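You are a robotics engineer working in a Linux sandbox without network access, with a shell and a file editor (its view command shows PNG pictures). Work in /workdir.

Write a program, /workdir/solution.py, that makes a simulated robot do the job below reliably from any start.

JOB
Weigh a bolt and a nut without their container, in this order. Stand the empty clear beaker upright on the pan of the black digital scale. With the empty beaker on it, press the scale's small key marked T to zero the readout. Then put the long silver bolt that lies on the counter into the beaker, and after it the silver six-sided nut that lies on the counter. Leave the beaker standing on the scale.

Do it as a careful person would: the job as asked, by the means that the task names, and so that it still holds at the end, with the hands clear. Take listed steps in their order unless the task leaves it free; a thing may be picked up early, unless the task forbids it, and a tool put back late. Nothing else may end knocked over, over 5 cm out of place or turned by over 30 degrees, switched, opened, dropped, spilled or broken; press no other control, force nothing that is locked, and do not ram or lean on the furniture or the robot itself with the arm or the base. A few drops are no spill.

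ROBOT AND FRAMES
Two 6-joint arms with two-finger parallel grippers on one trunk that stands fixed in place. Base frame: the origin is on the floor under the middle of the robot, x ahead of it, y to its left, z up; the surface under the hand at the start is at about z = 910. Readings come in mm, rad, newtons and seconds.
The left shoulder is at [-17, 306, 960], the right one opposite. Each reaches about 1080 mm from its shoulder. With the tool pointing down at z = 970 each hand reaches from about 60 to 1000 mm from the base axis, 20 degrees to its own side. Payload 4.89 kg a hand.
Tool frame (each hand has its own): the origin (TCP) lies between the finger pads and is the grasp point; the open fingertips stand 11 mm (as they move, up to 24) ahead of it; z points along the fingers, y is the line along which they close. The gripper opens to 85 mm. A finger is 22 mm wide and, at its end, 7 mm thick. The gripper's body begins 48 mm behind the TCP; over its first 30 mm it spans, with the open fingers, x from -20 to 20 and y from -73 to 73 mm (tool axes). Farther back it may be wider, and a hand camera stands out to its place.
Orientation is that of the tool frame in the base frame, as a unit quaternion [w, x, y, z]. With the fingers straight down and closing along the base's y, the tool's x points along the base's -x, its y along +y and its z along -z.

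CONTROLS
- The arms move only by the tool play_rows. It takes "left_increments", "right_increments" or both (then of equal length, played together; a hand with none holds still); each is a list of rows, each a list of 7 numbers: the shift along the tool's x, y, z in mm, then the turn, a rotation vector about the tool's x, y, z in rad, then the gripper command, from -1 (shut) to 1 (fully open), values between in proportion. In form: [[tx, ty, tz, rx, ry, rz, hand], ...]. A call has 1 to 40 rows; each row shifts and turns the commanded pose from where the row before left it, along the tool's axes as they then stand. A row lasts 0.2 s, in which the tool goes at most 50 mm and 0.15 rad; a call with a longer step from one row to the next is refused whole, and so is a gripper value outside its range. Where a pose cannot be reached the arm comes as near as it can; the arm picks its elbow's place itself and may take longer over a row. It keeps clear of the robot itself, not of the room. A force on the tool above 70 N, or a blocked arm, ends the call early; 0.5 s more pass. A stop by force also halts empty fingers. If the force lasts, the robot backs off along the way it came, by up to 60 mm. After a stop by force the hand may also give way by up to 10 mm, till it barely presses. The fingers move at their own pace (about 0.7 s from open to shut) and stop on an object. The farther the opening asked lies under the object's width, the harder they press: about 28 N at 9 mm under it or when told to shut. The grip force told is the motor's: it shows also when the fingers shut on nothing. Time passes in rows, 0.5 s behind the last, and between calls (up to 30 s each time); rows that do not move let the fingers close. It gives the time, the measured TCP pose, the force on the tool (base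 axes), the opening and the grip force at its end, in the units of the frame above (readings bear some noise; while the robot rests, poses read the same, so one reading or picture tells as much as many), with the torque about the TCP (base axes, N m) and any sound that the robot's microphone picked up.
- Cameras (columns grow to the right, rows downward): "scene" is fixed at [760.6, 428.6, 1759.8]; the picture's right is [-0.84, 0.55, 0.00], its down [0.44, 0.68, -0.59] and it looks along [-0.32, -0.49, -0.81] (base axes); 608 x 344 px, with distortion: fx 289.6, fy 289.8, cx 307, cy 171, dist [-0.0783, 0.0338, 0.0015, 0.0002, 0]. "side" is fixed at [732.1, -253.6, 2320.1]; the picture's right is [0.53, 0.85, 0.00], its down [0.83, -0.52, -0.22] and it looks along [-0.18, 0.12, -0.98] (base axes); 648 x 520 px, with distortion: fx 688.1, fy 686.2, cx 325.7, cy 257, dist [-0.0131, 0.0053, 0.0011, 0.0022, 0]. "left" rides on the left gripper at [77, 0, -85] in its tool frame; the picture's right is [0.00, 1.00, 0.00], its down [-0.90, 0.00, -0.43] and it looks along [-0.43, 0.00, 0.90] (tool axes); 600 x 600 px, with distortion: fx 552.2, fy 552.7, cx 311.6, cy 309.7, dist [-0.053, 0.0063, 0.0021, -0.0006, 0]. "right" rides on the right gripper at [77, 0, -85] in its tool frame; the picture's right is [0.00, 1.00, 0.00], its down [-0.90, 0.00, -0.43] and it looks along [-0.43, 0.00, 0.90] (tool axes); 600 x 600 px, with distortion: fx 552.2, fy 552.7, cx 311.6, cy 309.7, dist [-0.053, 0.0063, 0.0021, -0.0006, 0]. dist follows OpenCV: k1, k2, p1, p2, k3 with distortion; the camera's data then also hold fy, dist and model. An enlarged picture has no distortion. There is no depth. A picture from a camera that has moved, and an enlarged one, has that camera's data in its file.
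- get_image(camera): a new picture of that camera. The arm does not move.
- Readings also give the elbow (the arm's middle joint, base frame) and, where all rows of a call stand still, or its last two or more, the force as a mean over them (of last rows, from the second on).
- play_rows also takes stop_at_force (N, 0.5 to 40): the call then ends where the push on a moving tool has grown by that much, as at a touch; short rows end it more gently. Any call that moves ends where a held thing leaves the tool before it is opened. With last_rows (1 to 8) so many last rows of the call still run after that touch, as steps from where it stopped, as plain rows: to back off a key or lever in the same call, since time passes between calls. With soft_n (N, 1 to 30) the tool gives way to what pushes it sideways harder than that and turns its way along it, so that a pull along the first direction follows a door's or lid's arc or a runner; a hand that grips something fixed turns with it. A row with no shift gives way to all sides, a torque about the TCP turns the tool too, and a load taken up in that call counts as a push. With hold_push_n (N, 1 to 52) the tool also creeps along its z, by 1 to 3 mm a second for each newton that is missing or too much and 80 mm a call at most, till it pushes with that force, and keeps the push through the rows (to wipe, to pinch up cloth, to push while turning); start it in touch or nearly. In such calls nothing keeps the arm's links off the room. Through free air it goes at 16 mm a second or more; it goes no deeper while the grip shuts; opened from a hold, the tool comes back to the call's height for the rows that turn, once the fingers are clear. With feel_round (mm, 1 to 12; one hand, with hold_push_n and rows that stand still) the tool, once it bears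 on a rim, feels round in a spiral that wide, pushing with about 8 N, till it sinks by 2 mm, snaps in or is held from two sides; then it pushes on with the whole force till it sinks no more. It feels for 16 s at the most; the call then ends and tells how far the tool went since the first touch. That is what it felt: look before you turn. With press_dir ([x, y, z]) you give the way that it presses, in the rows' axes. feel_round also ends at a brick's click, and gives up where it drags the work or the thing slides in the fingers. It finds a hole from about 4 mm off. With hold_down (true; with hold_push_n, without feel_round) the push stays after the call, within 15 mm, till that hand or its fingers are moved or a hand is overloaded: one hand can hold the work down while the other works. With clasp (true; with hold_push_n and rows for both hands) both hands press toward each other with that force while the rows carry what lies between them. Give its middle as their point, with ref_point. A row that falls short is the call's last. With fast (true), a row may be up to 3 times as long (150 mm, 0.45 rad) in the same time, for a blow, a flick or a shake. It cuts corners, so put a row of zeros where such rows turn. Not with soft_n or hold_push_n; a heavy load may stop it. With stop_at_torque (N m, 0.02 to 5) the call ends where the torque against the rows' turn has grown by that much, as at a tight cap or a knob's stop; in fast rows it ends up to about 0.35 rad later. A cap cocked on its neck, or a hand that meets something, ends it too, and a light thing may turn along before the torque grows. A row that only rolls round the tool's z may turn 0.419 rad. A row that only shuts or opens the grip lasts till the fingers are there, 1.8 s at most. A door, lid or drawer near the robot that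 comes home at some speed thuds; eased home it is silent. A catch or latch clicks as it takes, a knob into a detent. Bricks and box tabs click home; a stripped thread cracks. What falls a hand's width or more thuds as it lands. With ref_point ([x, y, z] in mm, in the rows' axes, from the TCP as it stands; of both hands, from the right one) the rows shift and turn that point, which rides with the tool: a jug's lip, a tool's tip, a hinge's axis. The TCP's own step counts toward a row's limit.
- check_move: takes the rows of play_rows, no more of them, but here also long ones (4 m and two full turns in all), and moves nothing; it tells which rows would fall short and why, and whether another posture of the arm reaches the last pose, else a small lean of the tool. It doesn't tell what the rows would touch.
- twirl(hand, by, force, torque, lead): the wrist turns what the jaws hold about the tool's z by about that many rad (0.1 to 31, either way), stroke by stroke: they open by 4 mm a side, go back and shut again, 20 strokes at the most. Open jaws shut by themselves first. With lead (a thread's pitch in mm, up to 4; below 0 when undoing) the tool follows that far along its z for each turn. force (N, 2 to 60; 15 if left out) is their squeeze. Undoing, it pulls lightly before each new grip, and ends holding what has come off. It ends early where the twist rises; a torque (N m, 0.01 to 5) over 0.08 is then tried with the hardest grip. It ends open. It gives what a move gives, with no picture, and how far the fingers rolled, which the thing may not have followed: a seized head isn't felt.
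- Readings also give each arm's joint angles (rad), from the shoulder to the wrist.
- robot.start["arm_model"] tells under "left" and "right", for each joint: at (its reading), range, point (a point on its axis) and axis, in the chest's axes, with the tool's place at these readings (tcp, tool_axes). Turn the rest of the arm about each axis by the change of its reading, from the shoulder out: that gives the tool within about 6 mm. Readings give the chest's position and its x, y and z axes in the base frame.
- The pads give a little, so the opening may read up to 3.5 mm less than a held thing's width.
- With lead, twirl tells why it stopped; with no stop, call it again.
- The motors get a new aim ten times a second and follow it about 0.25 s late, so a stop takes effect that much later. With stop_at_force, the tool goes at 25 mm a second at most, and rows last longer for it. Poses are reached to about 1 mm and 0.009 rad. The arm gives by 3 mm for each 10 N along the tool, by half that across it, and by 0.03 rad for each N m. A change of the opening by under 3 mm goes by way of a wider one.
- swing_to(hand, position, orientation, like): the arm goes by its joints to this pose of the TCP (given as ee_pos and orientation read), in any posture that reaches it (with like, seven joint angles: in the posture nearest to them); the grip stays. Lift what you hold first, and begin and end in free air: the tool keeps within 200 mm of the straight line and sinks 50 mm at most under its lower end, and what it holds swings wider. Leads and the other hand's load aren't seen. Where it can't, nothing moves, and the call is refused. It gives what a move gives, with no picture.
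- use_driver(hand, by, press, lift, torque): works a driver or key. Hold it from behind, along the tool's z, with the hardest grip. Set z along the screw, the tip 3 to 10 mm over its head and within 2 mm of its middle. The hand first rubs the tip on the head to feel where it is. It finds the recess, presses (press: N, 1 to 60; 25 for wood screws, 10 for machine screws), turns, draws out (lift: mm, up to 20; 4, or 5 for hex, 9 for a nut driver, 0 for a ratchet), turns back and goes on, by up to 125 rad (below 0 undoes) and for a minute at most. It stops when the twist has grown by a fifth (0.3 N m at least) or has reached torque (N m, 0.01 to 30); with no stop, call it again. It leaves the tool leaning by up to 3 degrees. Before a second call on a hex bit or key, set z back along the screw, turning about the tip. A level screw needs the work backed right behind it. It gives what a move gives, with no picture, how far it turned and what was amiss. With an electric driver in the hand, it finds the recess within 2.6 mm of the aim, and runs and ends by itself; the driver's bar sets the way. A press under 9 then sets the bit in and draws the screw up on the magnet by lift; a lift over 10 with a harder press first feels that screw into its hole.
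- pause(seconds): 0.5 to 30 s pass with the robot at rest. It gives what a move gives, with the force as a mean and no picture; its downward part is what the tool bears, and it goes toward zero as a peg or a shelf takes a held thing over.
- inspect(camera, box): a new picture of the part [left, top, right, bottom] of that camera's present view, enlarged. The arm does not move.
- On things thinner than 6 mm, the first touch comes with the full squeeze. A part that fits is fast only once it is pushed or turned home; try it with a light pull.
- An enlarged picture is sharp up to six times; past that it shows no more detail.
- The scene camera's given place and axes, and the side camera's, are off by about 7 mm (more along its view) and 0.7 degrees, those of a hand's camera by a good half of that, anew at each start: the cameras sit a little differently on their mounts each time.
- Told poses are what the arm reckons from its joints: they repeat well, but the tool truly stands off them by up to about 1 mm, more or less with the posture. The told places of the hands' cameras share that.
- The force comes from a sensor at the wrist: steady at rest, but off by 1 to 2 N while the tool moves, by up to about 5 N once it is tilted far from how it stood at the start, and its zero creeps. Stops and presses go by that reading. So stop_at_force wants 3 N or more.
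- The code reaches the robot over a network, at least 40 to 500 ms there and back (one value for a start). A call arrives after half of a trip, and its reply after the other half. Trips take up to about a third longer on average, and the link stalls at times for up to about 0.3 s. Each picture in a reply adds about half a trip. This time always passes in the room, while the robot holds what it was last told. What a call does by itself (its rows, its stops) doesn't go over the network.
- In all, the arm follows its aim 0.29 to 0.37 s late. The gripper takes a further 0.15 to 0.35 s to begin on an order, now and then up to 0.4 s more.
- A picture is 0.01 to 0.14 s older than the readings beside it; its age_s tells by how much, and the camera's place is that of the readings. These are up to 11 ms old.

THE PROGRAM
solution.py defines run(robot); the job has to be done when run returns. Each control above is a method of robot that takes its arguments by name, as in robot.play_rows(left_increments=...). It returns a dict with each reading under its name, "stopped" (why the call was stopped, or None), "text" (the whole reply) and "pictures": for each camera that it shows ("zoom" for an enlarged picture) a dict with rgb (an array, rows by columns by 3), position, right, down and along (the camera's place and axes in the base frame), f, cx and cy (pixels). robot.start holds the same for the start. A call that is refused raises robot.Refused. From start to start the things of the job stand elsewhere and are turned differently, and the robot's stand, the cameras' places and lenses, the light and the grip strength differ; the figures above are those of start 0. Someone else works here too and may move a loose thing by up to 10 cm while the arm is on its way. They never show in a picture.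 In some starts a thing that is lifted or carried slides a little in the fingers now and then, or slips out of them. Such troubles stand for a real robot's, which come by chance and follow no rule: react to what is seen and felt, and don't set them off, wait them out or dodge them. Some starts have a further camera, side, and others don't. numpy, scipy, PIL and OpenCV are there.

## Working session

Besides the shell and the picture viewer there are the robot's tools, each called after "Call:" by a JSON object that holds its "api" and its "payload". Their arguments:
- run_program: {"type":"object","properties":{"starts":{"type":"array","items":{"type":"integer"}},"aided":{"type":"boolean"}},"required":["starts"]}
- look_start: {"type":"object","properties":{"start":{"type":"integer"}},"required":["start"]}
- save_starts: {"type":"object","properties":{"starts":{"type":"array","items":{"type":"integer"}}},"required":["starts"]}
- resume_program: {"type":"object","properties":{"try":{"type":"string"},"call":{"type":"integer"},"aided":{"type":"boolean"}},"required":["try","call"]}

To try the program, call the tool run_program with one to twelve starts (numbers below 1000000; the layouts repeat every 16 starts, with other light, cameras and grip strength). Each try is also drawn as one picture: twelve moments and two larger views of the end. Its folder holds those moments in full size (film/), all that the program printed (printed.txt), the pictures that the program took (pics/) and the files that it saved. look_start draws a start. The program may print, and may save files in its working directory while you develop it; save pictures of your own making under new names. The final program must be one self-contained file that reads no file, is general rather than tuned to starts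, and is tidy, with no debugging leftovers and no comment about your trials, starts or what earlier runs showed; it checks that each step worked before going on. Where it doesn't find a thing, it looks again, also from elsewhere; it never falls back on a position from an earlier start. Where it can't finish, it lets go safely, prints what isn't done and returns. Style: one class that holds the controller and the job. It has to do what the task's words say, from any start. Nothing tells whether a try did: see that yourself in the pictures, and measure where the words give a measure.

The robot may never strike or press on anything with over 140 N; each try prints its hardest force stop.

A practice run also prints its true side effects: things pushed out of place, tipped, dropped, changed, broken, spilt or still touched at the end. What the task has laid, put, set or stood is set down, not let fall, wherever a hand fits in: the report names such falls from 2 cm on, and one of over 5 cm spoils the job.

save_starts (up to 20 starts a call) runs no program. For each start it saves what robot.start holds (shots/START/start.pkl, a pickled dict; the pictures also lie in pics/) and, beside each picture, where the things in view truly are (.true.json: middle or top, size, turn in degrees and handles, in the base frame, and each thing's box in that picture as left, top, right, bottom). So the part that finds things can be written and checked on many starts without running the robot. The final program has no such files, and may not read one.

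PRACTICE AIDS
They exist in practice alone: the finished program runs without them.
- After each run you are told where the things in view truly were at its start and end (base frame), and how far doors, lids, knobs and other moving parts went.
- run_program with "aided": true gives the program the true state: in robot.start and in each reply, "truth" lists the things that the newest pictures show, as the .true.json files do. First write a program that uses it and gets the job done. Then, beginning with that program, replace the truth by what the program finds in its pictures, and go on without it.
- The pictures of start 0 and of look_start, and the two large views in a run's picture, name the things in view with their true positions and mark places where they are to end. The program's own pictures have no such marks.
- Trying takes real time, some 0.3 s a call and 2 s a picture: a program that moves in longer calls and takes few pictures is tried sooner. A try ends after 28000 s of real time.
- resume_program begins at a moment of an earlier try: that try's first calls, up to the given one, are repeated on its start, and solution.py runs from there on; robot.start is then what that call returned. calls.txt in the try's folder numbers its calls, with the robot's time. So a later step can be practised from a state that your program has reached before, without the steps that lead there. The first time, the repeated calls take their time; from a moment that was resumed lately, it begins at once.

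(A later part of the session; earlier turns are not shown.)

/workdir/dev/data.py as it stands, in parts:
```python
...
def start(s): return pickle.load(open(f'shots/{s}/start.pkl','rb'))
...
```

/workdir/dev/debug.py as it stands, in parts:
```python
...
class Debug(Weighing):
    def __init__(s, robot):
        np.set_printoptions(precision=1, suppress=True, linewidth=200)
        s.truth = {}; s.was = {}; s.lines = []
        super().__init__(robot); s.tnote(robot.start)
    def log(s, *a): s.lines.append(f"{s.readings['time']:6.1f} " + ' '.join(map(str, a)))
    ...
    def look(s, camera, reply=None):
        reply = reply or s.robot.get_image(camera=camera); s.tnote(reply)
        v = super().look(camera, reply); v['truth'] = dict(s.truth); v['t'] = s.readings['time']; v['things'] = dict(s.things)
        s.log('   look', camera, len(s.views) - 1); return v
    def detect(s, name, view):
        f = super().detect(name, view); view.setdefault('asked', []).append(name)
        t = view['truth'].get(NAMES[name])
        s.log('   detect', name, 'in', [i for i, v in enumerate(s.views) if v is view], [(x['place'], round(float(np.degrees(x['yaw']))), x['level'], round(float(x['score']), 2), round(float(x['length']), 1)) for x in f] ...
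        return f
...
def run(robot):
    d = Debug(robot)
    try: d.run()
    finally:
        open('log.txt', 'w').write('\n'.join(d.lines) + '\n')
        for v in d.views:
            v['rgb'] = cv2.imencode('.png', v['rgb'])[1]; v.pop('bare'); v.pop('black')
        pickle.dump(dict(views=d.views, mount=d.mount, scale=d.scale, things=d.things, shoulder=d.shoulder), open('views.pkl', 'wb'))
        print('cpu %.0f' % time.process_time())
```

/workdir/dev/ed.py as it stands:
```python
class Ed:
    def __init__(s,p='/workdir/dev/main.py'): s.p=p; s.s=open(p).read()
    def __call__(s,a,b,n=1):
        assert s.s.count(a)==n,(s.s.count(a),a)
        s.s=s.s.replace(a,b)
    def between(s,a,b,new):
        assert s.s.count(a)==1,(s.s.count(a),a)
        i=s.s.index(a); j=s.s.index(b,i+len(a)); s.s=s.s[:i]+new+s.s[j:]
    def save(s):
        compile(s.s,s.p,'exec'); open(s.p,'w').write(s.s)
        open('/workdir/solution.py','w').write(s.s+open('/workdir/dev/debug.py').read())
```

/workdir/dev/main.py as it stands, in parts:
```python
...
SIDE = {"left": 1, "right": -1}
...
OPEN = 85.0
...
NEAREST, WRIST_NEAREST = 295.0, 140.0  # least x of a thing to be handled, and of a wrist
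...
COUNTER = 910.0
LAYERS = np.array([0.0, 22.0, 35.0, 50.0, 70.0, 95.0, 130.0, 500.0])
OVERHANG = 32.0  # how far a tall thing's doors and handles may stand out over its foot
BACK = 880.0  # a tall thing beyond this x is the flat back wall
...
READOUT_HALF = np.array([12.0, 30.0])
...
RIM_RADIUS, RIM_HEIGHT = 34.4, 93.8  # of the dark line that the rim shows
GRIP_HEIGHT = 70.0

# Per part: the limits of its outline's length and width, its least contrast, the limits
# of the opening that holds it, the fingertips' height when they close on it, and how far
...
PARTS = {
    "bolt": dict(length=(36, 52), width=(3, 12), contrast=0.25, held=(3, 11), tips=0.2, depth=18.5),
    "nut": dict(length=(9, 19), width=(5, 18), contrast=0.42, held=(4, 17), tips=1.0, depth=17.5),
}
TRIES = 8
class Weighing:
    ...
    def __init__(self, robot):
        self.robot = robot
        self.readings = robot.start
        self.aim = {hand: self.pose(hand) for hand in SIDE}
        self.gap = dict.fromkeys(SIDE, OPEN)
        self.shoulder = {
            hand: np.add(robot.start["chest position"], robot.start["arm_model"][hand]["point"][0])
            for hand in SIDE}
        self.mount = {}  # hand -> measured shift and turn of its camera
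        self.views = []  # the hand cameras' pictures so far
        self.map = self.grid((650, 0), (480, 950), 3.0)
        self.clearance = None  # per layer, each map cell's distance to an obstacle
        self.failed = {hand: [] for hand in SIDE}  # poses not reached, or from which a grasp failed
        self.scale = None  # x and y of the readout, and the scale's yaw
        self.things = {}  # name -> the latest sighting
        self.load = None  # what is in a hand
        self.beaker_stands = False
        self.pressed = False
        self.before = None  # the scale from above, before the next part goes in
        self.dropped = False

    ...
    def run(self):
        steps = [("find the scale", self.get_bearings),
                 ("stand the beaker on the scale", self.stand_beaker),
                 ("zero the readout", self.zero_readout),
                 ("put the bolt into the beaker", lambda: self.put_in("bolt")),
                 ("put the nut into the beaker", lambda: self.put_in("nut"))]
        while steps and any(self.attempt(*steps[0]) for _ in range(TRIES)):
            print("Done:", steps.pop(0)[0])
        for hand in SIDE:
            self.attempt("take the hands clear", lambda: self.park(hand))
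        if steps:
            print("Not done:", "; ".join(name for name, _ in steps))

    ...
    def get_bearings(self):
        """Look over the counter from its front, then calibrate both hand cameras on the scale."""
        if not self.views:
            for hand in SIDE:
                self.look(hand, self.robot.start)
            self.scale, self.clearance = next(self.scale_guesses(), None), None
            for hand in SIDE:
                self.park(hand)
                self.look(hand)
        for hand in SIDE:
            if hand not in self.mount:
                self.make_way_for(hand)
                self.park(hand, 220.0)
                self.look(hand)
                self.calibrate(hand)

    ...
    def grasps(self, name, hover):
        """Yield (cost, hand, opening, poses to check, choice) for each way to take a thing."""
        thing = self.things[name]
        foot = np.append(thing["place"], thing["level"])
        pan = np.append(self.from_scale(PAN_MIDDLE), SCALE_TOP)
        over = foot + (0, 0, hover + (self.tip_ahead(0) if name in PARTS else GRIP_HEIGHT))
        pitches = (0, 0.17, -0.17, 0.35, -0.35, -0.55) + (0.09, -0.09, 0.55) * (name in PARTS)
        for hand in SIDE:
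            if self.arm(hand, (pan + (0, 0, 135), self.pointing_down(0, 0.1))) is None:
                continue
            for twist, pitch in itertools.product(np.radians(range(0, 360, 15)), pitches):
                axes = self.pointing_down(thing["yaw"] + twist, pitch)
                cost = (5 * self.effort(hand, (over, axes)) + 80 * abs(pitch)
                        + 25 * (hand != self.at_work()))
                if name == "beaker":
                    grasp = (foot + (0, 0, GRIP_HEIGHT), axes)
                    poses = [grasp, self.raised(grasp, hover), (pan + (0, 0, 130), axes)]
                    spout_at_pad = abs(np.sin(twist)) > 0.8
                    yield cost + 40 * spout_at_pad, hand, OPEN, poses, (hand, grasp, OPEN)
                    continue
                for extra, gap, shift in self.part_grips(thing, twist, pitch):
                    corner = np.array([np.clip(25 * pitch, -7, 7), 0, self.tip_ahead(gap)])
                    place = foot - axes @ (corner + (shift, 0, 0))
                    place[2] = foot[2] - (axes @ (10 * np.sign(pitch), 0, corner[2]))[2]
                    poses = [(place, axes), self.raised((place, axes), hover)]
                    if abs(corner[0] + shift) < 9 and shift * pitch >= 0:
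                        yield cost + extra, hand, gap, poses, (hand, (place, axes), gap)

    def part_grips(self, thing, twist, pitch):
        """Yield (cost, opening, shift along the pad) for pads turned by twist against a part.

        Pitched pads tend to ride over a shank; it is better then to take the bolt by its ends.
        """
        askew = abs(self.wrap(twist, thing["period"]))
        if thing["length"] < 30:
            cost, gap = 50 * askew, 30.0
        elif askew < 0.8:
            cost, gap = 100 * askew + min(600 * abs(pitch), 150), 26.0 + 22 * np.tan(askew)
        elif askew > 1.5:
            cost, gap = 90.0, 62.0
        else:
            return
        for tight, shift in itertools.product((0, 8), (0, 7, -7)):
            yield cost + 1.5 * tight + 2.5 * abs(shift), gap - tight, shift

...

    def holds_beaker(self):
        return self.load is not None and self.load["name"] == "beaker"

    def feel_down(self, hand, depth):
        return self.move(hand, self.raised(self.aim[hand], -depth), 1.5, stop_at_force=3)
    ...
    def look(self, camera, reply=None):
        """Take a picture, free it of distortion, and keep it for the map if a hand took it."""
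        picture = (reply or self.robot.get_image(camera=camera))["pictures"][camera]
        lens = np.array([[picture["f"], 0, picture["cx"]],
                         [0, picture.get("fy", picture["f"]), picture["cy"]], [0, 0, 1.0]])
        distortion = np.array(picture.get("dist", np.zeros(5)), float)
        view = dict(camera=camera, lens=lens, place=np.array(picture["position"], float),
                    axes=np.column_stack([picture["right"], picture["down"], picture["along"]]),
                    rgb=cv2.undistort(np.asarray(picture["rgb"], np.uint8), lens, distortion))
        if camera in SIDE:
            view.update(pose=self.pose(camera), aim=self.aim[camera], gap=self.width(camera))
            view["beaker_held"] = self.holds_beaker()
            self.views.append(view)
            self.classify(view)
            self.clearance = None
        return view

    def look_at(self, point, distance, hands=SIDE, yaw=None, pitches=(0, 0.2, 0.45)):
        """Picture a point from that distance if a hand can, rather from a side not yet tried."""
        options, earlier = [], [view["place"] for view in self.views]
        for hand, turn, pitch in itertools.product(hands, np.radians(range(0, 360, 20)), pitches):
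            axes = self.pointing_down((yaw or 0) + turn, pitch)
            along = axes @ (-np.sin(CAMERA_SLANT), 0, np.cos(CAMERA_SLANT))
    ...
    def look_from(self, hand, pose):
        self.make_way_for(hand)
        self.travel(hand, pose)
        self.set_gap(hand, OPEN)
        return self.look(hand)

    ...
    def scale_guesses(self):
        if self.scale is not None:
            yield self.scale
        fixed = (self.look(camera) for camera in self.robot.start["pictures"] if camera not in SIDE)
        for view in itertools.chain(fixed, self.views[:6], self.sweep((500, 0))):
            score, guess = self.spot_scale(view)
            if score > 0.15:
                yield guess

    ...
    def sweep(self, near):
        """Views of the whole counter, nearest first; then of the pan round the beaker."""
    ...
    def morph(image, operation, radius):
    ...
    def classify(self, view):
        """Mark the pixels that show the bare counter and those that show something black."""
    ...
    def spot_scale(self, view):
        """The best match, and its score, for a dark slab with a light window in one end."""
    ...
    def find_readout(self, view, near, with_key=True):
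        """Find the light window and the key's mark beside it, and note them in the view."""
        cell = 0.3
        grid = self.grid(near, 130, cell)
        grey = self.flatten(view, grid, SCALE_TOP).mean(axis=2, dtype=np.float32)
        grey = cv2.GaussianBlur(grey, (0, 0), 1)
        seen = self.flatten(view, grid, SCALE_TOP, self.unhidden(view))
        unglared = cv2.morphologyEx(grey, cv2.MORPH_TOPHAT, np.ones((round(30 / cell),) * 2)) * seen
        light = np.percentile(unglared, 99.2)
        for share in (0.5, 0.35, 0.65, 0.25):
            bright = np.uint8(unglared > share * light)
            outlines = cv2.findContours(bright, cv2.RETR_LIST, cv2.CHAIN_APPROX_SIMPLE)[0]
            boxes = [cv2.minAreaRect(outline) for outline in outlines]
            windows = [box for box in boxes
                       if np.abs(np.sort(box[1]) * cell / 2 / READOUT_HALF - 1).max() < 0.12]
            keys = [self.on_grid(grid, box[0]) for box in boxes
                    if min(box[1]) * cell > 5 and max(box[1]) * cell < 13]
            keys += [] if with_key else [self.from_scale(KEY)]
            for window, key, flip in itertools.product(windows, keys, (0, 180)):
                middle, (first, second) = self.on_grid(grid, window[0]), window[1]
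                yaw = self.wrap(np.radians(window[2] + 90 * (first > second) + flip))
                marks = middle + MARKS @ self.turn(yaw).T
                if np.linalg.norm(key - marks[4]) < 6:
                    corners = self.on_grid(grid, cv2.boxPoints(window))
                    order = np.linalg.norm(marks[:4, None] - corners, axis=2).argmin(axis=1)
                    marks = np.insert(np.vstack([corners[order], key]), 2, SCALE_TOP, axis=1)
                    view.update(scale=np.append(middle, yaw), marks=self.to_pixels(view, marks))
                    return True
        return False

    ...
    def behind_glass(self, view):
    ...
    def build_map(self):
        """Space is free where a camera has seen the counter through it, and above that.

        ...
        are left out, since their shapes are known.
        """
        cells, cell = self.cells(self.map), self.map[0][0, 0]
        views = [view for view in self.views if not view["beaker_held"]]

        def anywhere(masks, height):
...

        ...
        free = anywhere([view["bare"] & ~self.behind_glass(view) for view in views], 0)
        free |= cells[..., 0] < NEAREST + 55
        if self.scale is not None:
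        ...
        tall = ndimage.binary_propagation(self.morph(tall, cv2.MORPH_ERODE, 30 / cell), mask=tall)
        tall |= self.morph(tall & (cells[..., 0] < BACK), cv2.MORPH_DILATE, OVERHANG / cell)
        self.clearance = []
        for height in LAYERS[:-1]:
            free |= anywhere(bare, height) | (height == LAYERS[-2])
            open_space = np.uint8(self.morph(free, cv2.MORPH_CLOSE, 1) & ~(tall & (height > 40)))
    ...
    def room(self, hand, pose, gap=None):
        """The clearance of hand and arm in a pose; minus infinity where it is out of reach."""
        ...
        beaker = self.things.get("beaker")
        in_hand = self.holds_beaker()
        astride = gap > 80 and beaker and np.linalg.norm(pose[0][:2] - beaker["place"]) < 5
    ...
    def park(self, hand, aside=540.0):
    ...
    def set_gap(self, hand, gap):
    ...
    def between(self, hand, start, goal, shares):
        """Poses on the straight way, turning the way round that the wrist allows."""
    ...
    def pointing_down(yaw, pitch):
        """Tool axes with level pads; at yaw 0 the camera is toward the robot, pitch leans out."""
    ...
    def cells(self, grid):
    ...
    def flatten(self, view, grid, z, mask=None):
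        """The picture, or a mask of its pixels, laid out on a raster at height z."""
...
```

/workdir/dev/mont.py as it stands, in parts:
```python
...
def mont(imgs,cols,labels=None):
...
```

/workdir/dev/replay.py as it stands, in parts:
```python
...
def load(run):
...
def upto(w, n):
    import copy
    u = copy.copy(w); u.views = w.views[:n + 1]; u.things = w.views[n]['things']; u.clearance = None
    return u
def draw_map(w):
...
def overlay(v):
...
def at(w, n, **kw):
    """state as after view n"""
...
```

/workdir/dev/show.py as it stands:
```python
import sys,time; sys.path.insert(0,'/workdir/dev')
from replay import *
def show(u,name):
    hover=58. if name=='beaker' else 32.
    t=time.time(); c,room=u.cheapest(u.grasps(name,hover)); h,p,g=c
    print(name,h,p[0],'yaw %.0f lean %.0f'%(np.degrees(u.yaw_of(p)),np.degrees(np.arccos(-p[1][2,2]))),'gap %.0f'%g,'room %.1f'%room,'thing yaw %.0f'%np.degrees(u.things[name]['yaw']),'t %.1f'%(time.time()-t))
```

```bash
cd /workdir; awk '/STEP put the bolt/{f=1} f' runs/014_start52/log.txt | grep -v " look " | grep -v "\[\] true" | cut -c1-130 | head -34; python3 - <<'EOF'
import sys,glob; sys.path.insert(0,'/workdir/dev')
from show import *
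w=load('014_start52')
print([(i,v['truth'].get('small carton',{}).get('centre'),v['truth'].get('small carton right flap',{}).get('centre')) for i,v in enumerate(w.views) if 23<i<35])
ims=[w.views[i]['rgb'] for i in (29,30,31)]
w=load('014_start45')
sc=cv2.imread(sorted(glob.glob('runs/014_start45/pics/*scene.png'))[1])[...,::-1]
for i in (5,6): print(w.find_readout(w.views[i],(700,-28)),w.views[i].get('scale'))
print([w.spot_scale(w.views[i]) for i in (0,1,4)])
save('/workdir/dev/m.png', cv2.resize(mont(ims+[sc,w.views[5]['rgb'],w.views[6]['rgb']],3,['29','30','31','scene','5','6']),None,fx=.8,fy=.8))
EOF
```

```text
 107.4 STEP put the bolt into the beaker
 112.8    r 19 [ 378.7 -540.4 1258.2] yaw -0 lean 0 w 84.8   
 116.8    l 15 [ 536.3  105.7 1127.7] yaw -90 lean 26 w 85.2   
 116.8    detect bolt in [2] [(array([411.1, 492.5]), 73, 910.0, -107.23, 44.6)] true ([414.0, 493.0, 914.0], -105.0)
 121.4    l 14 [ 386.9  533.8 1086.4] yaw -60 lean 0 w 85.2   
 121.4    detect bolt in [23] [(array([411.5, 491.6]), 74, 910.0, -5.48, 44.1)] true ([414.0, 493.0, 914.0], -105.0)
 127.4    l 22 [ 406.8  426.8 1122.3] yaw 86 lean 0 w 85.2   
 127.4    plan bolt left [411.5 491.6 932.6] gap 38.70170592217176 room 7.1
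 129.8    l 1 [ 406.8  426.8 1122.3] yaw 86 lean 0 w 39.2   
 132.2    l 7 [411.  491.2 964.1] yaw 104 lean 0 w 39.2   
 132.2    detect bolt in [25] [(array([411.6, 492.5]), 76, 910.0, -16.52, 43.6)] true ([414.0, 493.0, 914.0], -105.0)
 134.8    l 6 [411.6 492.7 937.4] yaw 104 lean 0 w 39.2 3.5  
 136.9    l 8 [411.5 492.7 932.3] yaw 104 lean 0 w 39.2 3 stopped in row 7 (left hand): the force on the tool changed by as much a
 138.7    l 4 [411.4 492.8 933.8] yaw 104 lean 0 w 39.2   
 138.7    detect bolt in [26] [(array([411.9, 492.6]), 76, 910.0, -29.29, 43.9)] true ([414.0, 493.0, 914.0], -105.0)
 141.0    l 1 [411.4 492.8 934.1] yaw 104 lean 0 w 7.6   
 141.0         TRUE 40 mm M5 bolt ([413.0, 492.0, 914.0], -75.0, 0)
 143.1    l 6 [411.3 492.4 965.6] yaw 104 lean 0 w 7.6   
 143.1         TRUE 40 mm M5 bolt ([412.0, 491.0, 945.0], -75.0, 0)
 145.8    l 6 [ 411.7  492.6 1022.8] yaw 104 lean 0 w 0.0  stopped in row 6 (left hand): the held thing left the tool; the command
 145.8         TRUE 40 mm M5 bolt ([408.0, 537.0, 913.0], -87.0, 60)
 145.8 TROUBLE the bolt slipped out of the fingers
 145.8 STEP put the bolt into the beaker
 152.6    l 28 [ 536.1  105.9 1127.6] yaw -90 lean 26 w 0.0   
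 154.5    l 1 [ 536.   106.  1127.7] yaw -90 lean 26 w 85.2   
 158.9    l 13 [ 365.9  509.1 1086.3] yaw -20 lean 0 w 85.2   
 158.9    detect bolt in [28] [(array([405.8, 536.2]), 92, 910.0, -39.4, 44.5)] true ([408.0, 537.0, 913.0], -87.0)
 163.0    l 11 [ 368.9  505.3 1086.4] yaw 40 lean 0 w 85.2   
 163.0    detect bolt in [29] [(array([404.9, 536.3]), 91, 910.0, -5.13, 45.0)] true ([408.0, 537.0, 913.0], -87.0)
 163.0    plan bolt left [401.3 536.3 930.9] gap 62.0 room 10.6
 165.5    l 1 [ 368.9  505.3 1086.4] yaw 40 lean 0 w 62.4   
 168.5    l 10 [401.2 535.8 963.4] yaw 1 lean 32 w 62.4   
 168.5    detect bolt in [30] [(array([404.2, 536.9]), 90, 910.0, -7.99, 44.4)] true ([408.0, 537.0, 913.0], -87.0)
 171.1    l 6 [400.2 536.3 935.4] yaw 1 lean 32 w 62.4 3.5  
[(24, [540.0, 635.0, 964.0], [540.0, 583.0, 1020.0]), (25, [540.0, 635.0, 964.0], [540.0, 583.0, 1020.0]), (26, [540.0, 635.0, 964.0], [540.0, 583.0, 1020.0]), (27, [540.0, 635.0, 964.0], [540.0, 583.0, 1020.0]), (28, [540.0, 635.0, 964.0], [540.0, 583.0, 1020.0]), (29, [540.0, 635.0, 964.0], [540.0, 583.0, 1020.0]), (30, [540.0, 635.0, 964.0], [540.0, 583.0, 1020.0]), (31, [540.0, 635.0, 964.0], [540.0, 583.0, 1020.0]), (32, [540.0, 635.0, 964.0], [540.0, 583.0, 1020.0]), (33, [546.0, 630.0, 964.0], [548.0, 578.0, 1020.0]), (34, [546.0, 630.0, 964.0], [548.0, 578.0, 1020.0])]
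False None
True [764.2 -73.4   0.1]
[(0.37368759512901306, array([513.3, -50.9,   0.2])), (0.9398273825645447, array([516., -48.,   0.])), (0.03251921385526657, array([564., 224.,   0.]))]
```

View /workdir/dev/m.png

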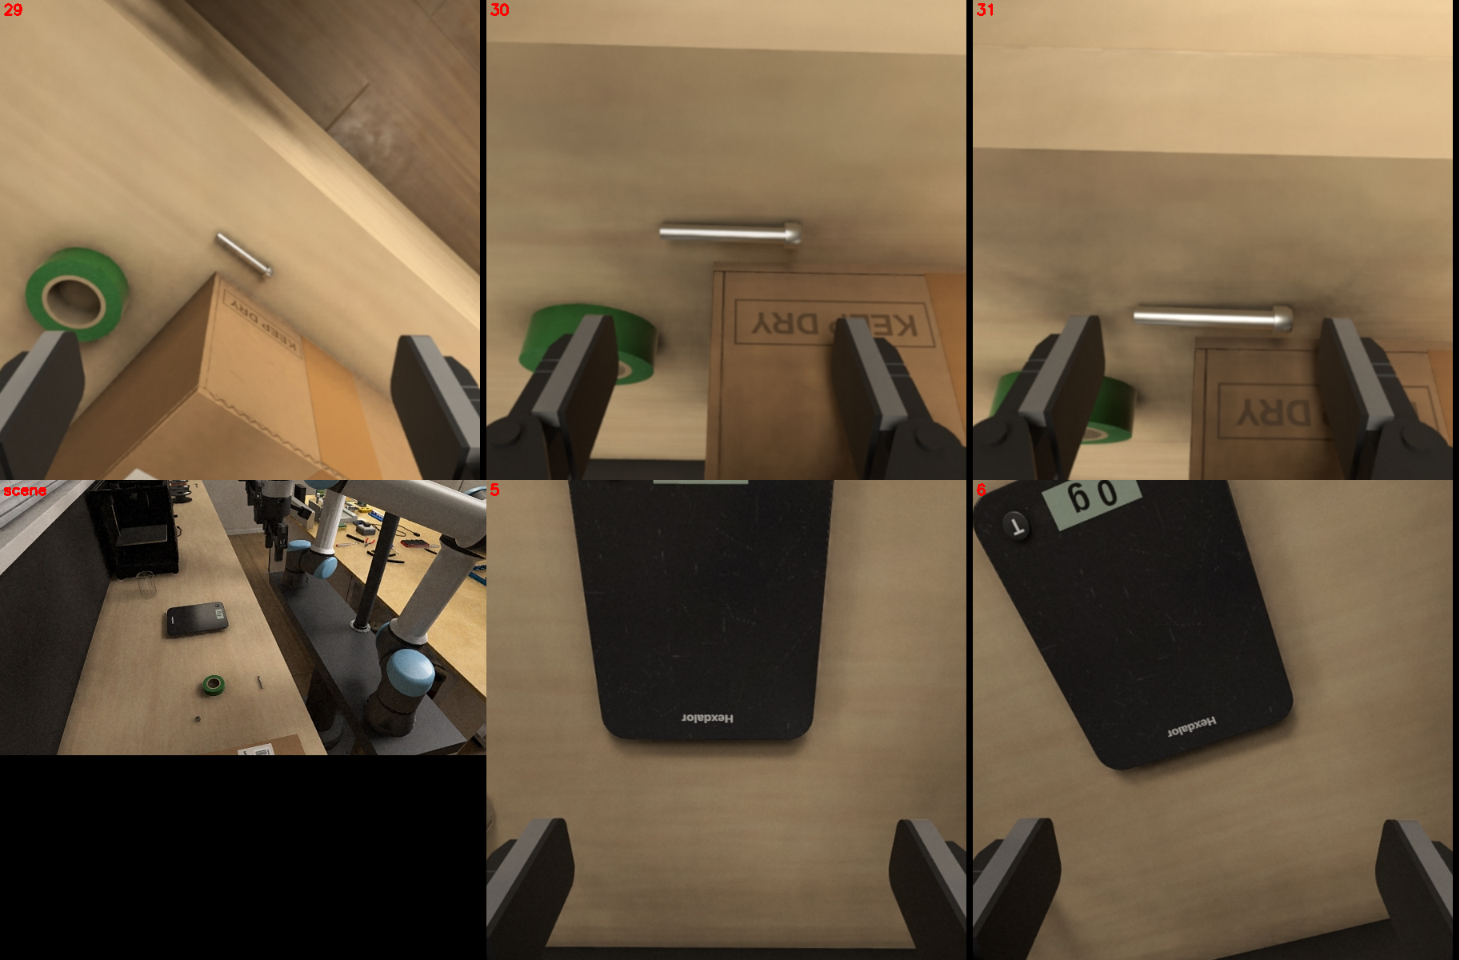

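```bash
cd /workdir; python3 - <<'EOF'
import sys,glob; sys.path.insert(0,'/workdir/dev')
from show import *
w=load('014_start52')
a=(np.array([401.1,537.3,962.7]),w.views[31]['aim'][1]); b=w.views[32]['aim']
for n in (27,29,31):
    u=at(w,n); print(n,np.array([u.room('left',p,62) for p in u.between('left',a,b,np.linspace(0,.3,20))]))
maps=[cv2.resize(draw_map(at(w,n))[150:300,80:230],(600,600),interpolation=0) for n in (27,29,31)]
save('/workdir/dev/m.png', cv2.resize(mont([overlay(w.views[i]) for i in (29,30,31)]+maps,3,['29','30','31','m27','m29','m31']),None,fx=.7,fy=.7))
EOF
```

```text
27 [11.2  7.6  7.   5.8  1.6 -0.8 -0.1  4.1 -0.5 -1.1  1.3  3.7  6.9 13.9 12.  13.8 14.9 17.9 23.7 27.1]
29 [11.2  7.6  7.   5.8  1.6 -0.8 -0.1  4.1 -0.5 -1.1  1.3  3.7  6.9 13.9 12.  13.8 14.9 17.9 23.7 27.1]
31 [13.  11.2 14.2 14.9 19.1 16.3 16.3 19.9 20.5 21.1 16.9 18.1 19.1 14.4 12.  13.8 14.9 17.9 23.7 27.1]
```

View /workdir/dev/m.png

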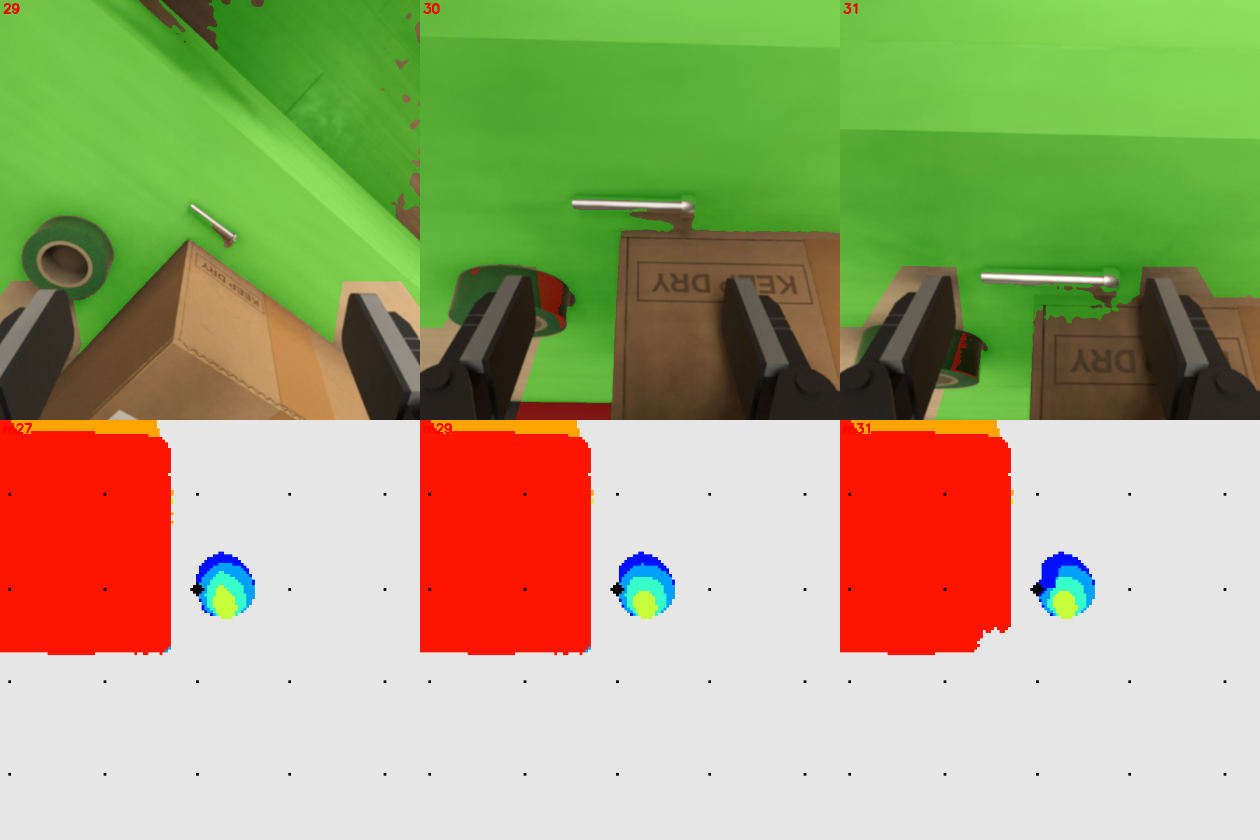

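```bash
cd /workdir; python3 - <<'EOF'
import sys; sys.path.insert(0,'/workdir/dev')
from ed import Ed
rep=Ed()
rep('''        """Take a picture, free it of distortion, and keep it for the map if a hand took it."""''','''        """Take a picture and free it of distortion."""''')
rep('''            view["beaker_held"] = self.holds_beaker()
            self.views.append(view)
            self.classify(view)
            self.clearance = None
        return view
''','''            self.classify(view)
        return view

    def survey(self, hand, reply=None):
        """Take a picture from well over the counter and add it to the map."""
        self.views.append(self.look(hand, reply))
        self.clearance = None
        return self.views[-1]
''')
rep('''    def holds_beaker(self):
        return self.load is not None and self.load["name"] == "beaker"

''','')
rep('in_hand = self.holds_beaker()','in_hand = self.load is not None and self.load["name"] == "beaker"')
rep('''                self.look(hand, self.robot.start)''','''                self.survey(hand, self.robot.start)''')
rep('''                self.park(hand)
                self.look(hand)''','''                self.park(hand)
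                self.survey(hand)''')
rep('''                self.park(hand, 220.0)
                self.look(hand)''','''                self.park(hand, 220.0)
                self.survey(hand)''')
rep('''        self.set_gap(hand, OPEN)
        return self.look(hand)''','''        self.set_gap(hand, OPEN)
        return self.survey(hand)''')
rep("# the hand cameras' pictures so far","# the pictures that the map is made of")
rep.between('''        views = [view for view in self.views if not view["beaker_held"]]
''','''        free |= cells[..., 0] < NEAREST + 55''','''
        def anywhere(mask, height):
            return np.any([self.flatten(view, self.map, COUNTER + height, mask(view))
                           for view in self.views], axis=0)

        black = anywhere(lambda view: view["black"], 0)
        free = anywhere(lambda view: view["bare"] & ~self.behind_glass(view), 0)
''')
rep('anywhere(bare, height)','anywhere(lambda view: view["bare"], height)')
rep('''        tall |= self.morph(tall & (cells[..., 0] < BACK), cv2.MORPH_DILATE, OVERHANG / cell)
''','''        standing = tall & (cells[..., 0] < BACK)
        standing |= np.roll(standing, -round(OVERHANG / cell), axis=1)
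        tall |= self.morph(standing, cv2.MORPH_DILATE, 12 / cell)
''')
rep('''OVERHANG = 32.0  # how far a tall thing's doors and handles may stand out over its foot''','''OVERHANG = 21.0  # how far a tall thing's door may stand out in front of its foot''')
rep('''        pitches = (0, 0.17, -0.17, 0.35, -0.35, -0.55) + (0.09, -0.09, 0.55) * (name in PARTS)
''','''        pitches = PART_PITCHES if name in PARTS else BEAKER_PITCHES
''')
rep('''GRIP_HEIGHT = 70.0
''','''GRIP_HEIGHT = 70.0
BEAKER_PITCHES = (0, 0.17, -0.17, 0.35, -0.35, -0.55, -0.75)  # these keep the rim in view
''')
rep('''}

TRIES''','''}
PART_PITCHES = (0, 0.09, -0.09, 0.17, -0.17, 0.35, -0.35, 0.55, -0.55)

TRIES''')
rep('''            cost, gap = 90.0, 62.0''','''            cost, gap = 90 + 400 * abs(pitch), 62.0''')
rep('''        Pitched pads tend to ride over a shank; it is better then to take the bolt by its ends.
''','''        Pitched pads tend to ride over the bolt. Its ends serve where its flanks are barred.
''')
rep.between('''        fixed = (self.look(camera) for camera''','''            if score > 0.15:
                yield guess''','''        fixed = [self.look(camera) for camera in self.robot.start["pictures"] if camera not in SIDE]
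        matches = sorted(map(self.spot_scale, fixed + self.views[-6:]), key=lambda match: -match[0])
        for score, guess in itertools.chain(matches, map(self.spot_scale, self.sweep((500, 0)))):
''')
rep('''        light = np.percentile(unglared, 99.2)
''','''        light = max(np.percentile(unglared, 99.2), 45)
''')
rep('''            windows = [box for box in boxes
                       if np.abs(np.sort(box[1]) * cell / 2 / READOUT_HALF - 1).max() < 0.12]
''','''            windows = [box for box, outline in zip(boxes, outlines)
                       if np.abs(np.sort(box[1]) * cell / 2 / READOUT_HALF - 1).max() < 0.12
                       and cv2.contourArea(outline) > 0.8 * np.prod(box[1])]
''')
d=open('/workdir/dev/debug.py').read()
d=d.replace("s.lines = []\n","s.lines = []; s.all = []\n").replace("s.log('   look', camera, len(s.views) - 1); return v","\n        if camera in SIDE: s.all.append(v)\n        s.log('   look', camera, len(s.all) - 1); return v").replace("enumerate(s.views)","enumerate(s.all)")
d=d.replace("        for v in d.views:\n","        for v in d.all:\n            v['survey'] = any(v is x for x in d.views)\n").replace("views=d.views","views=d.all")
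open('/workdir/dev/debug.py','w').write(d)
r=open('/workdir/dev/replay.py').read()
r=r.replace("u.views = w.views[:n + 1];","u.views = [v for v in w.views[:n + 1] if v.get('survey', v['pose'][0][2] > 1025 and v['gap'] > 80)];")
open('/workdir/dev/replay.py','w').write(r)
rep.save()
EOF
python3 dev/ev_read.py 009 010 011 014
python3 - <<'EOF'
import sys; sys.path.insert(0,'/workdir/dev')
from show import *
w=load('014_start45'); print(w.find_readout(w.views[6],(700,-28)))
w=load('014_start61'); n=len(w.views)-1; u=at(w,n); show(u,'beaker')
for p in ((792,-380),(850,-360),(880,-300),(720,-350)):
    u.things['beaker']=dict(u.things['beaker'],place=np.array(p,float)); u.clearance=None; show(u,'beaker')
w=load('011_start45'); u=at(w,32)
print('blocked poses',u.room('right',(np.array([784.6,-261.2,1123.4]),u.pointing_down(np.radians(-80),0)),85),u.room('right',(np.array([783.7,-257,1138.8]),u.pointing_down(np.radians(-80),0)),85))
w=load('014_start52')
for n in (23,24,29,34): show(at(w,n),'bolt')
EOF
```

```text
Counter({((True, True), (True, True)): 345, ((True, False), (True, False)): 129, ((False, False), (True, True)): 6, ((False, False), (True, False)): 4})
[[[0.15, 0.15, 0.15, 0.15, 1.03], [0.41, 0.42, 0.41, 0.42, 1.68], [0.6, 0.6, 0.6, 0.6, 2.2]], [[0.15, 0.15, 0.15, 0.15, 1.1], [0.3, 0.3, 0.3, 0.3, 1.82], [0.37, 0.37, 0.37, 0.37, 2.92]]]
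changed [112, 114, 117, 117, 118, 120, 120, 121] same [0, 0, 0, 0, 0, 0, 0, 0]
False
beaker right [ 794.4 -347.8  980. ] yaw 102 lean 43 gap 85 room 15.0 thing yaw 147 t 0.3
beaker right [ 792. -380.  980.] yaw 102 lean 43 gap 85 room 7.5 thing yaw 147 t 0.4
beaker right [ 850. -360.  980.] yaw 102 lean 43 gap 85 room 15.0 thing yaw 147 t 0.4
beaker right [ 880. -300.  980.] yaw 102 lean 32 gap 85 room 15.0 thing yaw 147 t 0.3
beaker right [ 720. -350.  980.] yaw -33 lean 20 gap 85 room 15.0 thing yaw 147 t 0.2
blocked poses -31.5 -25.5
bolt left [409.9 498.4 932.6] yaw -76 lean 0 gap 39 room 2.5 thing yaw 74 t 0.3
bolt left [411.5 491.6 932.6] yaw 104 lean 0 gap 39 room 7.1 thing yaw 74 t 0.2
bolt left [401.4 532.7 933.3] yaw 46 lean 32 gap 48 room 3.4 thing yaw 91 t 0.4
bolt left [420.7 513.9 936.1] yaw 104 lean 20 gap 18 room 2.5 thing yaw 104 t 0.4
```

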